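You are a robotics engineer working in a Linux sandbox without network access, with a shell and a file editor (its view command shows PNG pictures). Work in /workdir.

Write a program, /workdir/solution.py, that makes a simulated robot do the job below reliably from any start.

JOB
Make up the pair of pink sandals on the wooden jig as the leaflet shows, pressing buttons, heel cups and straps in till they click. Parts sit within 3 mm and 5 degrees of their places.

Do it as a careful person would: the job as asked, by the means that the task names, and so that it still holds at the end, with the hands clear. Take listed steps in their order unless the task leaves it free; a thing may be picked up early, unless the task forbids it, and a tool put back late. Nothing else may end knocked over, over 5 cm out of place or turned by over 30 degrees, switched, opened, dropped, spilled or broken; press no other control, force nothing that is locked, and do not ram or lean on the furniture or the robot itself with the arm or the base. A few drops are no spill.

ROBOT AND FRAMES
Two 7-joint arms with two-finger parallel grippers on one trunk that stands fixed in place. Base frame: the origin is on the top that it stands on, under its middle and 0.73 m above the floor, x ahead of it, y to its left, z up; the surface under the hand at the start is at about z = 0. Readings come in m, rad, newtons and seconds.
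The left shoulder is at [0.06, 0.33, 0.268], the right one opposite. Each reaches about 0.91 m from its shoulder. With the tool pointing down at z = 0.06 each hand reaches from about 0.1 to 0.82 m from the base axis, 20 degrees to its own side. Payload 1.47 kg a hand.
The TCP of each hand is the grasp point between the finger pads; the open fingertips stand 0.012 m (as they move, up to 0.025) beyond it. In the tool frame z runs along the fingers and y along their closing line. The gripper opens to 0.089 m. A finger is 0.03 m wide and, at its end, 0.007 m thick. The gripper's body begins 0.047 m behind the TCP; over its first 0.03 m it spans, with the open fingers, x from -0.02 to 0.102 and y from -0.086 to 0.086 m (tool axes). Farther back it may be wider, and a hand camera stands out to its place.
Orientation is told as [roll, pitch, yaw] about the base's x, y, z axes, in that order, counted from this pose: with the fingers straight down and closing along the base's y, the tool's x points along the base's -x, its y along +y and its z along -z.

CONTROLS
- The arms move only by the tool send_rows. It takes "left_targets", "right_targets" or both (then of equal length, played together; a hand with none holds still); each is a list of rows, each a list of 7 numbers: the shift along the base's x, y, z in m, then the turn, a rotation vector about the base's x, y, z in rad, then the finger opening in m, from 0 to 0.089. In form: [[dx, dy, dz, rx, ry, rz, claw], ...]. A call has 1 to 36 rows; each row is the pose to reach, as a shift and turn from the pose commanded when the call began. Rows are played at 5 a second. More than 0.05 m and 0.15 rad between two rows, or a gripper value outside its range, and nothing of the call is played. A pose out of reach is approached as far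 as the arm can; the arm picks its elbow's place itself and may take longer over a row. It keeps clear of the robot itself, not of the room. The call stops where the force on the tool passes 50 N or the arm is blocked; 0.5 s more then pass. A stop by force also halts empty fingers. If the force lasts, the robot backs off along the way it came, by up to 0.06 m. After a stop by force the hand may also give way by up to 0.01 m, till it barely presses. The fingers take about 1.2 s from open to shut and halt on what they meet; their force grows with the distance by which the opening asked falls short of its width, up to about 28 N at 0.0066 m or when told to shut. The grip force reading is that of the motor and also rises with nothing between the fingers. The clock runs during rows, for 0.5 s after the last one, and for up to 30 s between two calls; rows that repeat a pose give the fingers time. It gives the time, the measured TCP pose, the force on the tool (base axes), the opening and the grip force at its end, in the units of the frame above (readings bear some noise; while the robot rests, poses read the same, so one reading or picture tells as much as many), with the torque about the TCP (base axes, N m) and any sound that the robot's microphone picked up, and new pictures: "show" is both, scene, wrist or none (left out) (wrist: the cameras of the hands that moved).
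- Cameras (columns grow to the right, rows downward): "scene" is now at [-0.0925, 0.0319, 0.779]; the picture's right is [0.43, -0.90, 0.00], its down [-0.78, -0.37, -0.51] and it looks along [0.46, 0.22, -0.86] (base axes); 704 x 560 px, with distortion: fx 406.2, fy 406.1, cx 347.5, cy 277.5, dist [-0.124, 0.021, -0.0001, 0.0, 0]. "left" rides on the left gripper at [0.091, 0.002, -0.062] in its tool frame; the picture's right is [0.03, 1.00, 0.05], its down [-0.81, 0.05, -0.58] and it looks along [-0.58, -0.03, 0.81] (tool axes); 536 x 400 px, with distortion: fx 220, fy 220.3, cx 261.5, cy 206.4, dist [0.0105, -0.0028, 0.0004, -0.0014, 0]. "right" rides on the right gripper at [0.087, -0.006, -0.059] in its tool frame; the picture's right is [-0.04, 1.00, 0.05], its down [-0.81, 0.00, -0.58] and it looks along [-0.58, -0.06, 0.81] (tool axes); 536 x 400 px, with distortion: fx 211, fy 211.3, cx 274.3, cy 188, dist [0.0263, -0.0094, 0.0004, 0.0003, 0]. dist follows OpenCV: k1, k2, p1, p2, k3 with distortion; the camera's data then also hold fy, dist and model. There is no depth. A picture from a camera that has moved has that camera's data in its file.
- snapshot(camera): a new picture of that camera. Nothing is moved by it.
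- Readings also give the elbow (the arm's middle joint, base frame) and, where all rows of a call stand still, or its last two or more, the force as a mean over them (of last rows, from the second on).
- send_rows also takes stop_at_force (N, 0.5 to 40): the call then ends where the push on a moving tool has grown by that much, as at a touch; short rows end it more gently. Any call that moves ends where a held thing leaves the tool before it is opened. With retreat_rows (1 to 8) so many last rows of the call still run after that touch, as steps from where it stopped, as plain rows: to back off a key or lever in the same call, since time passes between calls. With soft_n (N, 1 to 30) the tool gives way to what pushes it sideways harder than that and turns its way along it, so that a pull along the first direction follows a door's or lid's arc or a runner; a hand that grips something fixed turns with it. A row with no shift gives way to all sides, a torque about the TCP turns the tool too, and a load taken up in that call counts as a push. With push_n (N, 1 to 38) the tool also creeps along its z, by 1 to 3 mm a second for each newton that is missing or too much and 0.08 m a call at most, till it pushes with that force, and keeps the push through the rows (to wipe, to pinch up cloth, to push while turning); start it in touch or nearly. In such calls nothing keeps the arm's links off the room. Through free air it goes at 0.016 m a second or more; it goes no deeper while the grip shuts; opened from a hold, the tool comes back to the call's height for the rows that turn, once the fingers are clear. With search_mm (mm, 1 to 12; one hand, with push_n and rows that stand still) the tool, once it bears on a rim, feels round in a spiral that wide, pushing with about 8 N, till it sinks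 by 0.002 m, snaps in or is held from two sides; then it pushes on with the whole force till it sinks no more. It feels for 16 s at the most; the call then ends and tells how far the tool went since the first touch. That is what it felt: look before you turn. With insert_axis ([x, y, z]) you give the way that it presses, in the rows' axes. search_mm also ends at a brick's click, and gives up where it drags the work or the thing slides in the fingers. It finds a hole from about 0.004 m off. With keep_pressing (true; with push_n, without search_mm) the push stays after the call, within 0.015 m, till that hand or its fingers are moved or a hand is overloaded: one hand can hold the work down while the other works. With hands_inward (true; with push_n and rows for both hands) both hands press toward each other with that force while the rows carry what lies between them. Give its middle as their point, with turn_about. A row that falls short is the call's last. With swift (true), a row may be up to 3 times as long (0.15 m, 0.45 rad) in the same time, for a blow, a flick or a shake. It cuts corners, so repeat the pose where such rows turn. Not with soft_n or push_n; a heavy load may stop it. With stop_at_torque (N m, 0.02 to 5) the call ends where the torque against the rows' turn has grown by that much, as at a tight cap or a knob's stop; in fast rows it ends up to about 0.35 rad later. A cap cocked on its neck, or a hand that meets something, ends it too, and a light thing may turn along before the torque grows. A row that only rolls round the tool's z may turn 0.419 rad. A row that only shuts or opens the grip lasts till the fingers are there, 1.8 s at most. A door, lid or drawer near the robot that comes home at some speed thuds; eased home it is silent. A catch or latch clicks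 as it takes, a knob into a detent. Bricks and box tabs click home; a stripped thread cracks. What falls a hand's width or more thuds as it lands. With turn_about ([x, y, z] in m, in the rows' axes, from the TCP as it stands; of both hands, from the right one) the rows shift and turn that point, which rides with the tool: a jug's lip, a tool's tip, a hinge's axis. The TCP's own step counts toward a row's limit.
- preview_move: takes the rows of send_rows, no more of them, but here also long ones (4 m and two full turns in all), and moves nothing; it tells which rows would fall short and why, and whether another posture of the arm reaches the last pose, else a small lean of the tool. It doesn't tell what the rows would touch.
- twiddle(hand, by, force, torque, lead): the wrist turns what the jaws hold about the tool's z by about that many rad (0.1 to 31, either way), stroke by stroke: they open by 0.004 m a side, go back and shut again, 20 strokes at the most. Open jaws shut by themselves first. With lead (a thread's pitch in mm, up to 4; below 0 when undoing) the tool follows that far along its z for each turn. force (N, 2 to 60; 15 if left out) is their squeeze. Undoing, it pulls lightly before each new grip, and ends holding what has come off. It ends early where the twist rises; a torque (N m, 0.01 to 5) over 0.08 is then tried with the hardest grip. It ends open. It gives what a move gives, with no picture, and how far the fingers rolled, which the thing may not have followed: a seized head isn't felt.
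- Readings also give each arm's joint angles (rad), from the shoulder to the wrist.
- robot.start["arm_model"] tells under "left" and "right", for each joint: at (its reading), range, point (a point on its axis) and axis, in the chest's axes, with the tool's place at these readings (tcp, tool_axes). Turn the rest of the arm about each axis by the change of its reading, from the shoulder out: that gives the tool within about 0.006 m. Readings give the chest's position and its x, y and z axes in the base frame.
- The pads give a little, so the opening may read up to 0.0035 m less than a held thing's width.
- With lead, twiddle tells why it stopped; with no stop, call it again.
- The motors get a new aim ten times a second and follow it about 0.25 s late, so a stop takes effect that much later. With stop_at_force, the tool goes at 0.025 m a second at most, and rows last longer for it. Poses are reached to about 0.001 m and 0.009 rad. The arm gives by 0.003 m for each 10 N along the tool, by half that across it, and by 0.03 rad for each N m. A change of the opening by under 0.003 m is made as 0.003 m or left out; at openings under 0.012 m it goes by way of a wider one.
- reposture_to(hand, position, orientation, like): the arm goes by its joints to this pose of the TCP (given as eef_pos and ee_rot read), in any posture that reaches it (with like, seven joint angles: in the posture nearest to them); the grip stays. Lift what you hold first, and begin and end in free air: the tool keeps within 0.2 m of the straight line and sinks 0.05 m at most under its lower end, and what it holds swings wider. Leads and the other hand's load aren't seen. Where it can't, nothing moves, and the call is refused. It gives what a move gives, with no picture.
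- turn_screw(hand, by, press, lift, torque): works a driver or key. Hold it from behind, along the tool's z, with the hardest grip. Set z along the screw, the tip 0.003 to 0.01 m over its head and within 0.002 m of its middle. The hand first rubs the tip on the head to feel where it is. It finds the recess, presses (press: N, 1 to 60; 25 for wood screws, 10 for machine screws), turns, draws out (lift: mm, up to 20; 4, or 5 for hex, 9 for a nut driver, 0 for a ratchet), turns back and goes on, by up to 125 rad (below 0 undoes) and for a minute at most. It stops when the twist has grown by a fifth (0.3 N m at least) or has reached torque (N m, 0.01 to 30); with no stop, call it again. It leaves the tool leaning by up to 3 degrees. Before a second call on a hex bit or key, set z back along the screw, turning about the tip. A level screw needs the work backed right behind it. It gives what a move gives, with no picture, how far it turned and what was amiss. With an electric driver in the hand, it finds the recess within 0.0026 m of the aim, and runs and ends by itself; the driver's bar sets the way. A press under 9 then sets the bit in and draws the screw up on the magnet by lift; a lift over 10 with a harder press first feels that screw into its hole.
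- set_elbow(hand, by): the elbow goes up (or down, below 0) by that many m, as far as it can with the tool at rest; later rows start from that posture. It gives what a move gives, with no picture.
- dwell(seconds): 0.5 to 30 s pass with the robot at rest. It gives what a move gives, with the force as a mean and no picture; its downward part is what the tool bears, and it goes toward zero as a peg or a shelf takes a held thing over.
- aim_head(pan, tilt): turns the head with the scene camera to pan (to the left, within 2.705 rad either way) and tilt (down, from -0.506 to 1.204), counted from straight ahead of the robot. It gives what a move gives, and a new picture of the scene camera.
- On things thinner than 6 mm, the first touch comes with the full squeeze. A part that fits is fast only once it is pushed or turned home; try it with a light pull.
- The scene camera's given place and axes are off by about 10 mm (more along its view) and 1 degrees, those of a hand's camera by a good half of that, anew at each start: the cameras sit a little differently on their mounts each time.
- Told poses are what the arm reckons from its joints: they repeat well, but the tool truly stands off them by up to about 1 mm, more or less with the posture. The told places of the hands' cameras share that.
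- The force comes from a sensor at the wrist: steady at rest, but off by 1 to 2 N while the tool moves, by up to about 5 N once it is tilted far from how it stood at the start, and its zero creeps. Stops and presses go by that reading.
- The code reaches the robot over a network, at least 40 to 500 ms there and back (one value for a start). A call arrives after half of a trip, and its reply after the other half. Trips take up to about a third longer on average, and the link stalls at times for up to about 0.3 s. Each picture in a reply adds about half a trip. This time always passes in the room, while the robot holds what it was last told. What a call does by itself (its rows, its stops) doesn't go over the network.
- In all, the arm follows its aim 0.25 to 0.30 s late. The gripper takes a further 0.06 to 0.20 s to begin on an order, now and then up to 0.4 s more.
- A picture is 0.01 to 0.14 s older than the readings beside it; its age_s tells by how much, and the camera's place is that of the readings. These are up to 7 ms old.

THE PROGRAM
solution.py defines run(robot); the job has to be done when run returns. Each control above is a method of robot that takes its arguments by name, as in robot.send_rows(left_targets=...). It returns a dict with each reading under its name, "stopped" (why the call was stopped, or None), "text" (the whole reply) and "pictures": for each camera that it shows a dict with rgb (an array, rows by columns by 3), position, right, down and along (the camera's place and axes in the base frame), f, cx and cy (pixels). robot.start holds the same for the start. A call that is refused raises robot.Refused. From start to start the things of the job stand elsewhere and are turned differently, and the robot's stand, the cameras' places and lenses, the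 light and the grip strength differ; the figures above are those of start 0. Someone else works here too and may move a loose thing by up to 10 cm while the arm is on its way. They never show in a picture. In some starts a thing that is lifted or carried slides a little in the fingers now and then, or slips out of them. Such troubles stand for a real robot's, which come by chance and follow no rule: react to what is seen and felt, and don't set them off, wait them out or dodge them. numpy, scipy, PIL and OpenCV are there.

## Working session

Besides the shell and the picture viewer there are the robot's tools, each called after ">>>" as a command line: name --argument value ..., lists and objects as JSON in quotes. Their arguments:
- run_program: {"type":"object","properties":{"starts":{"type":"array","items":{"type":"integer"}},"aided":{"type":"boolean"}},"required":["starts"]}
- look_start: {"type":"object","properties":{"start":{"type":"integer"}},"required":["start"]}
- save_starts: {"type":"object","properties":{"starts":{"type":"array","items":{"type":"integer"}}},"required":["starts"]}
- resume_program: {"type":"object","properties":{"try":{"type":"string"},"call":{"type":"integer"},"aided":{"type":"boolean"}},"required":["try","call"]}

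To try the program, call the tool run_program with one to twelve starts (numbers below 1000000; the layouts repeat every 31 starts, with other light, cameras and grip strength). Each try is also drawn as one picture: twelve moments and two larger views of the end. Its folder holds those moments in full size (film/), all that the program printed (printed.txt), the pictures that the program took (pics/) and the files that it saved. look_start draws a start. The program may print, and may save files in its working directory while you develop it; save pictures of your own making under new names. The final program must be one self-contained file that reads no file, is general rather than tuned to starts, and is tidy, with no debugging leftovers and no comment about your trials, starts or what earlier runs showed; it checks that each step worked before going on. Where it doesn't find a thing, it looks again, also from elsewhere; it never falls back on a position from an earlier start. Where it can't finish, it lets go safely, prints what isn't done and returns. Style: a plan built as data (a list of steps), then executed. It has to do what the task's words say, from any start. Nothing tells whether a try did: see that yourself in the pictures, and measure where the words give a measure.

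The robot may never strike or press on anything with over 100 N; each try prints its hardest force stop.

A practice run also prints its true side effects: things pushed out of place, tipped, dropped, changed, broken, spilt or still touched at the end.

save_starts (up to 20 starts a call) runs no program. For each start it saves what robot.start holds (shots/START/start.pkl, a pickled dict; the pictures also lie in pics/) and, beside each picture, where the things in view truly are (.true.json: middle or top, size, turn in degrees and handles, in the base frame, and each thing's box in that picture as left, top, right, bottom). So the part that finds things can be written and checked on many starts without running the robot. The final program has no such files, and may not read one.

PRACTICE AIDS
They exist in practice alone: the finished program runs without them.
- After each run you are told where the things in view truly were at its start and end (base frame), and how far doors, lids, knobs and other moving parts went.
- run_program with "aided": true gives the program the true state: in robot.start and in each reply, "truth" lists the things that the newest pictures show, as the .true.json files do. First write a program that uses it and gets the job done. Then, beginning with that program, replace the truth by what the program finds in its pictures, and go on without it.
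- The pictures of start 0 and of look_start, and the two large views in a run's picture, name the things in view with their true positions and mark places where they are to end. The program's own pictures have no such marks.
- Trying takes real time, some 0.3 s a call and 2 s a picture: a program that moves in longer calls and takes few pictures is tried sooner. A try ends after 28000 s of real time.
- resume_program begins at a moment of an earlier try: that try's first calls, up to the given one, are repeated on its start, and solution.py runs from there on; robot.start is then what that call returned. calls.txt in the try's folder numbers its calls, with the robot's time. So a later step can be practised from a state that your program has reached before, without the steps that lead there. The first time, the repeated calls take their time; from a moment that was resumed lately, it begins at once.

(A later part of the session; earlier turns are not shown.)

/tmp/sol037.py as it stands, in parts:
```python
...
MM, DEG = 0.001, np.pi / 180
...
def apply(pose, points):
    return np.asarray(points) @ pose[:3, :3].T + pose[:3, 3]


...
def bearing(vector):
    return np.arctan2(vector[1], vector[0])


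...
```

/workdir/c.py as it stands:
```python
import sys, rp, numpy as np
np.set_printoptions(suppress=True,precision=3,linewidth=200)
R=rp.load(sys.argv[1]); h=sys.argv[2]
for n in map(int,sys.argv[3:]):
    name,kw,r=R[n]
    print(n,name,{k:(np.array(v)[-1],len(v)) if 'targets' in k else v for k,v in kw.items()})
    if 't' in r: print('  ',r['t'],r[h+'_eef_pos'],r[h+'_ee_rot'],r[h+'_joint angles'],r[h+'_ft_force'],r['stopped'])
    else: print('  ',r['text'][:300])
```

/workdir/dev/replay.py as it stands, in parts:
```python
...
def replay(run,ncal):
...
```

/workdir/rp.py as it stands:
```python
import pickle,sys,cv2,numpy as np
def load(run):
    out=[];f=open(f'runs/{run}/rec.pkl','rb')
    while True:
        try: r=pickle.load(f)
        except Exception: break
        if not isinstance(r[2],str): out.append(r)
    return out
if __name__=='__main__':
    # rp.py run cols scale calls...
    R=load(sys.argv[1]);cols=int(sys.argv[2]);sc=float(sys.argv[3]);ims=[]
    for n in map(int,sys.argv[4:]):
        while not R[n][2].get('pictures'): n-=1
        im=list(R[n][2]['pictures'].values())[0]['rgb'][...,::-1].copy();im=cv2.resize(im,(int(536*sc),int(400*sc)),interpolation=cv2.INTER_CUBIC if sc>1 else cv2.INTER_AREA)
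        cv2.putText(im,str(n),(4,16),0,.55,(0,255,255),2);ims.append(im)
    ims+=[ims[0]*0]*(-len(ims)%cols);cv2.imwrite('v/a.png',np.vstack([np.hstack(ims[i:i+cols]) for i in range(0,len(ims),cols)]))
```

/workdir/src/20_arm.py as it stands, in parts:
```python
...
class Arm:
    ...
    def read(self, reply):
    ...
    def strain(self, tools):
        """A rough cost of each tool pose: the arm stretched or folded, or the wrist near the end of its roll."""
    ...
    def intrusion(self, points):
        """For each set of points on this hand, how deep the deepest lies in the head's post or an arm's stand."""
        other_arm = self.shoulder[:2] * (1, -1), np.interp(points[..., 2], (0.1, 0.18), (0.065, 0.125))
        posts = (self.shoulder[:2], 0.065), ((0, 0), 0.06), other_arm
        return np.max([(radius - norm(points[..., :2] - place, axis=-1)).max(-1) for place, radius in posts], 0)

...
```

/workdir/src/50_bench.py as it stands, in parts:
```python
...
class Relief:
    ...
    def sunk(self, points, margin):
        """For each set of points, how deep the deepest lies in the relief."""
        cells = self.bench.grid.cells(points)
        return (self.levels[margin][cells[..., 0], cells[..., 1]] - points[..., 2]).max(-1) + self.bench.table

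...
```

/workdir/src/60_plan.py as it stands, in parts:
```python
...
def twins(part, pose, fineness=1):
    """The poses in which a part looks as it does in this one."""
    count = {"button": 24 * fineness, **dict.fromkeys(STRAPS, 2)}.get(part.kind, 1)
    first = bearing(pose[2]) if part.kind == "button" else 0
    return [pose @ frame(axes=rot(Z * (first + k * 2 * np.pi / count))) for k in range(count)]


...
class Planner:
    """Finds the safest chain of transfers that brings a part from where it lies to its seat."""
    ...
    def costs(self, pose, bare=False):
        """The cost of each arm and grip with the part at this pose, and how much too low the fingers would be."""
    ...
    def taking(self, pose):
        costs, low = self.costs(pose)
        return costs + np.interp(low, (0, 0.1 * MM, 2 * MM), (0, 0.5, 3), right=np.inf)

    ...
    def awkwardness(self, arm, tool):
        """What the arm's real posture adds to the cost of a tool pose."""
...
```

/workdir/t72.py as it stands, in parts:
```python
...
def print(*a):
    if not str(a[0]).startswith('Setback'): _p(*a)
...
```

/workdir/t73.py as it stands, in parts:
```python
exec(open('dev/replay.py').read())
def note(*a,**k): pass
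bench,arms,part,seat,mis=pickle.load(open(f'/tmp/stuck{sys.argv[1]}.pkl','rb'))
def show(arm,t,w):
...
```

```bash
cd /workdir && export OMP_NUM_THREADS=1; python c.py 024_start99 left 556 560 561| cut -c1-170; cat > t74.py <<'E'
exec(open('dev/replay.py').read())
def note(*a,**k): pass
bench,arms,part,seat,mis=pickle.load(open(f'/tmp/stuck{sys.argv[1]}.pkl','rb'))
P=Planner(bench,arms,part,[]);G=P.grips;print(part.middle)
for arm in arms:
    rows=[]
    for pose in twins(part,part.pose):
        T=pose@G.poses;B=apply(pose,G.bodies);F=apply(pose,G.fingers);c=P.taking(pose)[arms.index(arm)]
        lean=np.arccos(-T[:,2,2].clip(-1,1))/DEG;I=arm.intrusion(B+Z*.03);S=arm.strain(T);N=P.relief.sunk(B,NEAR);D=P.relief.sunk(F,SNUG)
        for k in np.flatnonzero((lean<68)&(I<0)&np.isfinite(S)&(D<.0006)): rows.append((round(lean[k]/15)*15,round(bearing(-T[k,:3,2])/DEG/15)*15,int(T[k,2,0]>0),c[k],I[k]*1000,S[k],N[k]*1000,D[k]*1000,G.costs[k],T[k]))
    best={}
    for r in rows:
        if r[:3] not in best or (r[3]+r[8],r[4])<(best[r[:3]][3]+best[r[:3]][8],best[r[:3]][4]): best[r[:3]]=r
    for k in sorted(best):
        r=best[k];a=P.awkwardness(arm,r[-1])
        if r[4]<-8 and (np.isfinite(a) or np.isfinite(r[3])): print(arm.name[0],k,np.array(r[3:9]).round(1),round(a,1))
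E
python t74.py 512
```

```text
556 send_rows {'left_targets': (array([-0.184,  0.039, -0.008,  0.441,  0.475,  2.415,  0.053]), 18)}
   704.1 [0.1635, 0.3653, 0.0887] [-0.004, -0.496, -2.642] [-0.585, -0.66, 0.206, 3.016, 0.152, 1.278, -0.035] [-0.7, 0.4, -0.3] None
560 send_rows {'left_targets': (array([-0.001, -0.   , -0.04 ,  0.001,  0.002,  0.   ,  0.033]), 4)}
   707.2 [0.163, 0.3658, 0.0491] [-0.003, -0.499, -2.646] [-0.586, -0.482, 0.223, 3.058, 0.159, 1.061, -0.033] [-0.8, 0.4, -0.4] None
561 send_rows {'left_targets': (array([-0.   , -0.   , -0.02 ,  0.001,  0.   ,  0.001,  0.033]), 5), 'stop_at_force': 6}
   708.8 [0.1625, 0.3652, 0.029] [-0.002, -0.497, -2.646] [-0.59, -0.372, 0.232, 3.072, 0.161, 0.937, -0.028] [-0.7, 0.4, -0.4] None
[0.16 0.36 0.  ]
l (45, -45, 0) [  inf -10.9   0.5  11.   -2.7   1.9] 0.0
l (45, -45, 1) [  inf -10.9   0.6  -7.2  -2.7   1.9] 1.6
l (45, -30, 0) [  inf -23.4   0.4  18.   -2.6   1.9] 0.0
l (45, -30, 1) [  inf  -9.5   0.7 -28.6  -2.6   1.9] 1.6
l (45, -15, 0) [  inf -35.3   0.3  18.   -2.6   1.9] 0.0
l (45, 0, 0) [  inf -47.    0.2  17.5  -2.6   1.9] 0.0
l (45, 15, 0) [  inf -52.1   0.2  17.   -2.6   1.9] 0.0
l (45, 30, 0) [  inf -50.4   0.2   9.3  -2.7   1.9] 0.0
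l (45, 45, 0) [  inf -41.2   0.2   8.9  -2.7   1.9] 0.0
l (45, 60, 0) [  inf -29.3   0.3   8.7  -2.8   1.9] 0.0
l (45, 75, 0) [  inf -17.5   0.4   8.5  -2.9   1.9] 0.0
l (45, 75, 1) [  2.  -12.3   0.6 -31.   -1.7   1.5] 1.6
l (60, -45, 0) [  inf -21.7   0.   42.5  -2.    1.9] 0.0
l (60, -45, 1) [  1.8 -21.7   0.  -11.   -2.    1.9] inf
l (60, -30, 0) [  inf -34.8   0.   55.6  -1.9   1.9] 0.0
l (60, -30, 1) [  1.6 -33.7   0.2 -22.   -1.9   1.9] inf
l (60, -15, 0) [  inf -47.5   0.   55.6  -1.9   1.9] 0.0
l (60, -15, 1) [  1.5 -38.    0.4 -10.2  -1.9   1.9] inf
l (60, 0, 0) [  inf -59.3   0.   55.1  -1.9   1.9] 0.0
l (60, 0, 1) [  1.4 -42.4   0.6 -22.2  -1.9   1.9] inf
l (60, 15, 0) [  inf -64.4   0.   54.7  -1.9   1.9] 0.0
l (60, 15, 1) [  1.4 -46.6   0.6 -22.3  -1.9   1.9] inf
l (60, 30, 0) [  inf -62.7   0.   40.4  -2.    1.9] 0.0
l (60, 30, 1) [  1.4 -44.2   0.6 -22.5  -2.    1.9] inf
l (60, 45, 0) [  inf -53.6   0.   40.   -2.    1.9] 0.0
l (60, 45, 1) [  1.3 -39.8   0.5 -22.7  -2.    1.9] inf
l (60, 60, 0) [  inf -41.2   0.   39.7  -2.1   1.9] 0.0
l (60, 60, 1) [  1.2 -35.5   0.3 -22.8  -2.1   1.9] inf
l (60, 75, 0) [  inf -28.2   0.   39.5  -2.2   1.9] 0.0
l (60, 75, 1) [  1.2 -27.    0.  -22.2  -1.4   1.6] inf
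l (60, 90, 0) [  inf -14.5   0.1  39.4  -2.2   1.9] 0.0
l (60, 90, 1) [  1.8 -13.4   0.1 -22.4  -1.4   1.6] 0.4
r (30, -15, 0) [  inf -11.7   0.4  -6.6  -0.4   1.7] 0.1
r (45, -45, 0) [  inf -10.4   0.   11.   -2.7   1.9] 0.1
r (45, -30, 0) [  inf -23.2   0.1  18.   -2.6   1.9] 0.1
r (45, -15, 0) [  inf -35.1   0.4  18.   -2.6   1.9] 0.1
r (60, -45, 0) [  inf -21.5   0.   42.5  -2.    1.9] 0.2
r (60, -30, 0) [  inf -34.6   0.2  55.6  -1.9   1.9] 0.1
```

```bash
cd /workdir && wc -l src/* && ls runs | tail -30
```

```text
    82 src/00_head.py
    69 src/10_mesh.py
   136 src/11_shapes.py
   268 src/20_arm.py
   175 src/25_view.py
   131 src/30_fit.py
   277 src/40_find.py
   143 src/50_bench.py
   220 src/60_plan.py
   466 src/70_work.py
    50 src/90_run.py
  2017 total
041_start117
042_start117
043_start117
044_start117
045_start117
046_start117
047_start117
048_start117
049_start117
050_start117
051_start133
051_start134
051_start139
051_start140
051_start148
051_start150
051_start176
052_start139
052_start150
052_start155
052_start156
052_start157
052_start158
052_start159
052_start160
052_start161
052_start162
052_start163
052_start182
053_start139
```

```bash
cd /workdir && cat src/00_head.py src/20_arm.py
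```

```text
"""Makes up the pair of pink sandals on the wooden jig.

The hand cameras are calibrated from a survey of the bench. Every part is then found by fitting its
shape to the pictures, measured again in the fingers, set on its seat, checked there and, if it
snaps, pressed till it clicks. A part that can't go straight to its seat, because it lies on its
side or beyond the reach of a hand, is first put down on a free spot and taken anew.
"""
import functools
import itertools
from collections import Counter, namedtuple

import cv2
import numpy as np
from scipy import fft, ndimage, sparse
from scipy.spatial import KDTree
from scipy.spatial.transform import Rotation

MM, DEG = 0.001, np.pi / 180
X, Y, Z = np.eye(3)
norm = np.linalg.norm


# ---------------------------------------------------------------- poses (4 x 4 matrices)

def rot(vector):
    return cv2.Rodrigues(np.array(vector, float))[0]


def rotvec(matrix):
    return Rotation.from_matrix(matrix[:3, :3]).as_rotvec()


def frame(place=(0, 0, 0), axes=np.eye(3)):
    pose = np.eye(4)
    pose[:3, :3], pose[:3, 3] = axes, place
    return pose


def inv(pose):
    return frame(-pose[:3, :3].T @ pose[:3, 3], pose[:3, :3].T)


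def apply(pose, points):
    return np.asarray(points) @ pose[:3, :3].T + pose[:3, 3]


def nudged(pose, step):
    """The pose shifted by step[:3] and turned about its origin by step[3:], in base axes."""
    return frame(pose[:3, 3] + step[:3], rot(step[3:6]) @ pose[:3, :3])


def gap(goal, pose):
    """The step that nudges pose into goal."""
    return np.r_[goal[:3, 3] - pose[:3, 3], rotvec(goal[:3, :3] @ pose[:3, :3].T)]


def raised(pose, height):
    return frame(pose[:3, 3] + Z * height, pose[:3, :3])


def at_height(pose, height):
    return raised(pose, height - pose[2, 3])


def unit(vectors):
    return vectors / np.maximum(norm(vectors, axis=-1, keepdims=True), 1e-12)


def levelling(up):
    """The shortest turn that makes this direction vertical."""
    axis = np.cross(up, Z)
    return rot((unit(axis) if norm(axis) > 1e-6 else Y) * np.arctan2(norm(axis), up[2]))


def bearing(vector):
    return np.arctan2(vector[1], vector[0])


def wrapped(angle):
    return (angle + np.pi) % (2 * np.pi) - np.pi


# ---------------------------------------------------------------- arms

DOWN = np.diag([-1.0, 1.0, -1.0])
WRIST = 0.247  # from the TCP back to the wrist's knuckle
SAG = 0.05  # how far the elbow may sink on the way
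GIVE = 0.27 * MM  # how far the wrist yields to each newton along the tool
JOINT_GIVE = np.array([0.75, 0.8, 1.6, 1.6, 1.6, 1, 0]) * 1e-3  # how far the joints yield to each newton metre


class Setback(Exception):
    """An action did not go as it should; the step is begun again from a fresh look."""


def flipped(joints):
    """Whether the wrist is turned over, so that it bulges out beyond the hand."""
    return joints[5] < 0 and abs(joints[4]) > np.pi / 2


def plain(joints):
    """Of the two sets of shoulder angles for one posture, that with the upper arm less rolled."""
    other = np.r_[wrapped(joints[:3] * (1, -1, 1) + (np.pi, 0, np.pi)), joints[3:]]
    return other if abs(joints[2]) > np.pi / 2 else joints


class Arm:
    """One arm with its camera. Poses are true ones: the readings, corrected by the calibration."""

    def __init__(self, robot, name):
        self.robot, self.name = robot, name
        start = robot.start
        chest = frame(start["chest position"], np.array(start["chest axes"]).T)
        model = start["arm_model"][name]
        self.zero, self.limits = np.array(model["at"]), np.array(model["range"]).T + [[0.07], [-0.07]]
        self.pivots, self.axes = apply(chest, model["point"]), unit(model["axis"] @ chest[:3, :3].T)
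        self.home = chest @ frame(model["tcp"], rot(rotvec(np.array(model["tool_axes"]).T)))
        self.shoulder = self.pivots[0]
        self.joint_errors, self.gains = np.zeros(7), np.ones(3, np.float32)
        self.clicks = self.losses = self.free_readings = 0
        self.read(start)
        self.aim, self.claw = self.told, min(self.opening, WIDE_OPEN)
        self.mount = self.told_mount = inv(self.told) @ told_camera(start["pictures"][name])

    def read(self, reply):
        self.joints = np.array(reply[self.name + "_joint angles"])
        turn = Rotation.from_euler("xyz", reply[self.name + "_ee_rot"]).as_matrix()
        self.told = frame(reply[self.name + "_eef_pos"], turn @ DOWN)
        self.opening, self.squeeze = reply[self.name + "_width"], reply[self.name + "_gripper_force"]
        self.force = np.array(reply[self.name + "_ft_force"])
        self.stopped = reply["stopped"] or ("the arm fell short" if "out of reach" in reply["text"] else None)
        self.clicks += any(sound in str(reply.get("heard")) for sound in ("snap", "click"))
        self.losses += "left the tool" in str(self.stopped)

    @property
    def pose(self):
        return nudged(self.told, self.chain(self.joints)[2] @ self.joint_errors)

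    def chain(self, joints):
        """The tool's pose, the joints' places and the Jacobian at these joint angles."""
        turn, shift, pivots, axes = np.eye(3), np.zeros(3), np.zeros((7, 3)), np.zeros((7, 3))
        for k in range(7):
            pivots[k], axes[k] = turn @ self.pivots[k] + shift, turn @ self.axes[k]
            turn = turn @ rot(self.axes[k] * (joints[k] - self.zero[k]))
            shift = pivots[k] - turn @ self.pivots[k]
        tool = frame(shift, turn) @ self.home
        return tool, pivots, np.r_[np.cross(axes, tool[:3, 3] - pivots).T, axes.T]

    def solve(self, goal, joints):
        """Joint angles for the goal, found from the given ones with the elbow kept up; or None."""
        low, high = self.limits
        joints = np.clip(plain(joints), low, high)
        for count in range(40):
            tool, _, jacobian = self.chain(joints)
            weights = np.array([1, 1, 1, .2, .2, .2])
            error, jacobian = gap(goal, tool) * weights, jacobian * weights[:, None]
            wish = -0.5 * joints[2] * np.eye(7)[2] * (count < 20)
            for _ in range(2):
                step = wish + jacobian.T @ np.linalg.solve(jacobian @ jacobian.T + 1e-4 * np.eye(6),
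                                                           error - jacobian @ wish)
                held = ((joints <= low) & (step < 0)) | ((joints >= high) & (step > 0))
                jacobian[:, held] = 0
            if abs(step).max() < 0.002:
                break
            joints = np.clip(joints + step * min(1, 0.5 / abs(step).max()), low, high)
        return joints if norm(error) < 0.001 else None

    def strain(self, tools):
        """A rough cost of each tool pose: the arm stretched or folded, or the wrist near the end of its roll."""
        axis = tools[..., :3, 2]
        knuckle = tools[..., :3, 3] - WRIST * axis - self.shoulder
        outward = unit(knuckle * (1, 1, 0))
        outward = unit(outward - axis * (outward * axis).sum(-1, keepdims=True))
        stretch, roll = norm(knuckle - 0.076 * outward, axis=-1), (tools[..., :3, 0] * outward).sum(-1)
        return (np.interp(stretch, (0.182, 0.26, 0.56, 0.655), (0.6, 0, 0, 0.6), np.inf, np.inf)
                + np.interp(roll, (-0.98, -0.85), (0.6, 0)))

    def intrusion(self, points):
        """For each set of points on this hand, how deep the deepest lies in the head's post or an arm's stand."""
        other_arm = self.shoulder[:2] * (1, -1), np.interp(points[..., 2], (0.1, 0.18), (0.065, 0.125))
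        posts = (self.shoulder[:2], 0.065), ((0, 0), 0.06), other_arm
        return np.max([(radius - norm(points[..., :2] - place, axis=-1)).max(-1) for place, radius in posts], 0)

    def posture(self, goal):
        """Comfortable joint angles for the goal, or None."""
        if np.isinf(self.strain(goal)):
            return None
        heading = bearing(apply(goal, -Z * WRIST) - self.shoulder)
        seed = np.array([heading * self.axes[0, 2], 0.2, 0, 2, 0, 1.2, 0])
        roll = wrapped(bearing(goal[:3, 0]) - bearing(self.chain(seed)[0][:3, 0]))
        roll *= np.sign(self.chain(seed)[2][5, 6])
        rolls = [roll] if abs(roll) < 2.2 else [roll, roll - np.sign(roll) * 2 * np.pi]
        found = [self.solve(goal, np.r_[seed[:6], roll]) for roll in rolls]
        found = [q for q in found if q is not None and q[3] > 0.62 and abs(q[4]) < 2.2 and not flipped(q)]
        return min(found, key=lambda q: abs(q[2]) + 0.06 * abs(q[6] - self.joints[6]), default=None)

    def curves(self, goal, joints):
        """Two ways to the goal: level, with the tool turning about the vertical, and the way of the joints."""
        if (start := self.solve(self.pose, self.joints)) is None:
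            start = plain(self.joints)
        count = int(max(abs(joints - start).max() / 0.08, norm(gap(goal, self.pose)[:3]) / 0.016)) + 3
        jointed = np.array([self.pose] + [self.chain(q)[0] for q in np.linspace(start, joints, count)[1:-1]] + [goal])
        yaw = sum(gap(b, a)[5] for a, b in itertools.pairwise(jointed))
        *_, sine, cosine = Rotation.from_rotvec(gap(goal, self.pose)[3:]).as_quat()
        yaw += wrapped(2 * np.arctan2(sine, cosine) - yaw)
        tilt, level = rotvec(rot(-Z * yaw) @ goal[:3, :3] @ self.pose[:3, :3].T), jointed.copy()
        level[:, :3, :3] = [rot(Z * yaw * share) @ rot(tilt * share) for share in np.linspace(0, 1, count)]
        level[:, :3, :3] @= self.pose[:3, :3]
        level[:, :3, 3] += WRIST * (level - jointed)[:, :3, 2]
        level[:, 2, 3] = np.linspace(self.pose[2, 3], goal[2, 3], count)
        return level, jointed

    def aims(self, legs, pace):
        """Aims at even steps along each leg, which is a pose to go straight to or a curve of poses."""
        error = self.chain(self.joints)[2] @ self.joint_errors
        aims = [self.aim]
        for leg in legs:
            knots = [aims[-1]] + [nudged(pose, -error) for pose in np.reshape(leg, (-1, 4, 4))]
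            steps = np.array([gap(b, a) for a, b in itertools.pairwise(knots)])
            lengths = np.maximum(norm(steps[:, :3], axis=1) / pace, norm(steps[:, 3:], axis=1) / 0.145) + 1e-6
            ends = np.r_[0, np.cumsum(lengths)]
            for station in np.linspace(0, ends[-1], int(ends[-1]) + 2)[1:]:
                k = np.searchsorted(ends, station) - 1
                aims.append(nudged(knots[k], steps[k] * (station - ends[k]) / lengths[k]))
        return aims[1:] or aims

    def rows(self, aims):
        """The aims as the robot takes them; turns count on beyond a half turn."""
        rows, last = [], np.zeros(3)
        for aim in aims:
            shift, turn = np.split(gap(aim, self.aim), 2)
            last = turn - 2 * np.pi * unit(turn) * (norm(turn - last) > np.pi)
            rows.append([*shift.tolist(), *last.tolist(), self.claw])
        return {self.name + "_targets": rows}

    def move(self, *legs, claw=None, pace=0.048, rest=0, **options):
        """Moves along the legs, then stands for rest rows; tells whether it got through without a stop."""
        if claw is not None:
            self.claw = float(np.clip(claw, 0, WIDE_OPEN))
        aims = self.aims(legs, pace)
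        return self.play(aims + aims[-1:] * rest, **options)

    def play(self, aims, **options):
        for first in range(0, len(aims), 36):
            batch = aims[first:first + 36]
            self.read(self.robot.send_rows(**self.rows(batch), **options))
            self.track(batch[-1])
            if self.stopped:
                return False
        return True

    def track(self, aim):
        """Keeps up with the commanded pose, which the robot doesn't tell: a mean of where the free tool stands."""
        lag = gap(self.told, aim)
        if self.stopped or norm((lag - self.yielding(self.force))[:3]) > 0.006:
            self.aim, self.free_readings = nudged(self.told, -self.yielding(self.force)), 0
        elif norm(self.force) < 3:
            self.free_readings += 1
            self.aim = nudged(aim, lag / min(self.free_readings, 5))
        else:
            self.aim = aim

    def yielding(self, force):
        """The step by which the tool gives way to a force."""
        jacobian, axis = self.chain(self.joints)[2], self.told[:3, 2]
        return jacobian @ (JOINT_GIVE * (force @ jacobian[:3])) + np.r_[GIVE * (force @ axis) * axis, 0, 0, 0]

    def shifted(self, by, push=0):
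        """A leg that moves the commanded pose by a vector, and then on so as to push down so many newtons harder."""
        goal = nudged(self.aim, gap(self.pose, self.told) + np.r_[by, 0, 0, 0])
        return [goal, nudged(goal, self.yielding(-Z * push))]

    def dab(self, leg):
        """Goes along the leg and, after a moment, straight back."""
        aims = self.aims([leg], 0.012)
        self.play([*aims, aims[-1], self.aim])

    def settle(self, goal):
        """Goes to a goal close by, and makes up for what the joints fall short of it sideways."""
        through = self.move(goal, pace=0.01)
        for _ in range(3):
            miss = gap(goal, self.pose)[:3] * (1, 1, 0)
            through = through and (norm(miss) < 0.4 * MM or self.move(self.shifted(0.8 * miss)))
        if not through:
            raise Setback(self.stopped)

    def sag(self, joints):
        """How far the elbow is below the highest place that it could swing to."""
        pivots = self.chain(joints)[1] - self.shoulder
        line = unit(pivots[5])
        spoke = pivots[3] - line * (pivots[3] @ line)
        return norm(spoke) * norm(line[:2]) - spoke[2]

    def raise_elbow(self):
        if (sag := self.sag(self.joints)) > SAG / 2:
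            self.read(self.robot.set_elbow(hand=self.name, by=float(sag)))
            self.track(self.aim)

    def course(self, aims):
        """The postures in which the arm will come to the aims, one after the other."""
        joints, postures = self.joints, []
        for aim in aims:
            for _ in range(2):
                tool, _, jacobian = self.chain(joints)
                joints = joints + np.linalg.pinv(jacobian, 1e-3) @ gap(aim, tool)
            postures.append(joints)
        return postures

    def cruise(self, legs, pace):
        """Goes along the legs till the elbow, which drifts on the way, needs raising; tells whether it arrived."""
        aims, limit = self.aims(legs, pace), self.sag(self.joints) + SAG
        count = next((k for k, joints in enumerate(self.course(aims), 1) if self.sag(joints) > limit), len(aims))
        if not self.play(aims[:count]):
            raise Setback(self.stopped)
        return count == len(aims)

    def can_follow(self, *legs):
        aims = self.aims(legs, 0.048)
        return "fall short" not in self.robot.preview_move(**self.rows(aims[::-(len(aims) // 36 + 1)][::-1]))["text"]

    def would_flip(self, legs):
        return flipped(self.course(self.aims(legs, 0.048))[-1])

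    def swing(self, goal, joints):
        """Goes to the goal by the joints, into the posture nearest to the given one."""
        angles = Rotation.from_matrix(goal[:3, :3] @ DOWN).as_euler("xyz")
        self.read(self.robot.reposture_to(hand=self.name, position=goal[:3, 3].tolist(),
                                          orientation=angles.tolist(), like=joints.tolist()))
        self.aim, self.free_readings = goal, 2

    def lookout(self, heading, distance, turn, lean, height):
        """A tool pose by its place about the arm's stand; angles are in degrees."""
        place = self.shoulder * (1, 1, 0) + rot(Z * heading * DEG) @ (distance, 0, height)
        return frame(place, rot(Z * (heading + turn) * DEG) @ rot(Y * lean * DEG) @ DOWN)

    def aloft(self, pose, height):
        """The pose lifted to a height, upright, and at an easy distance from the arm's stand."""
        place = self.shoulder + 0.36 * unit((apply(pose, -0.2 * Z) - self.shoulder) * (1, 1, 0))
        return at_height(frame(place, levelling(-pose[:3, 2]) @ pose[:3, :3]), height)

    def facing(self, target, distance, yaw, lean):
        """The tool pose in which the camera looks at the target, leaning from straight down toward yaw."""
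        axis = self.mount[:3, 2]
        turn = rot(Z * yaw) @ rot(Y * (np.arctan2(-axis[0], axis[2]) - lean)) @ DOWN
        return frame(target - turn @ apply(self.mount, Z * distance), turn)

    def look(self):
        return View(self, self.robot.snapshot(camera=self.name)["pictures"][self.name])
```

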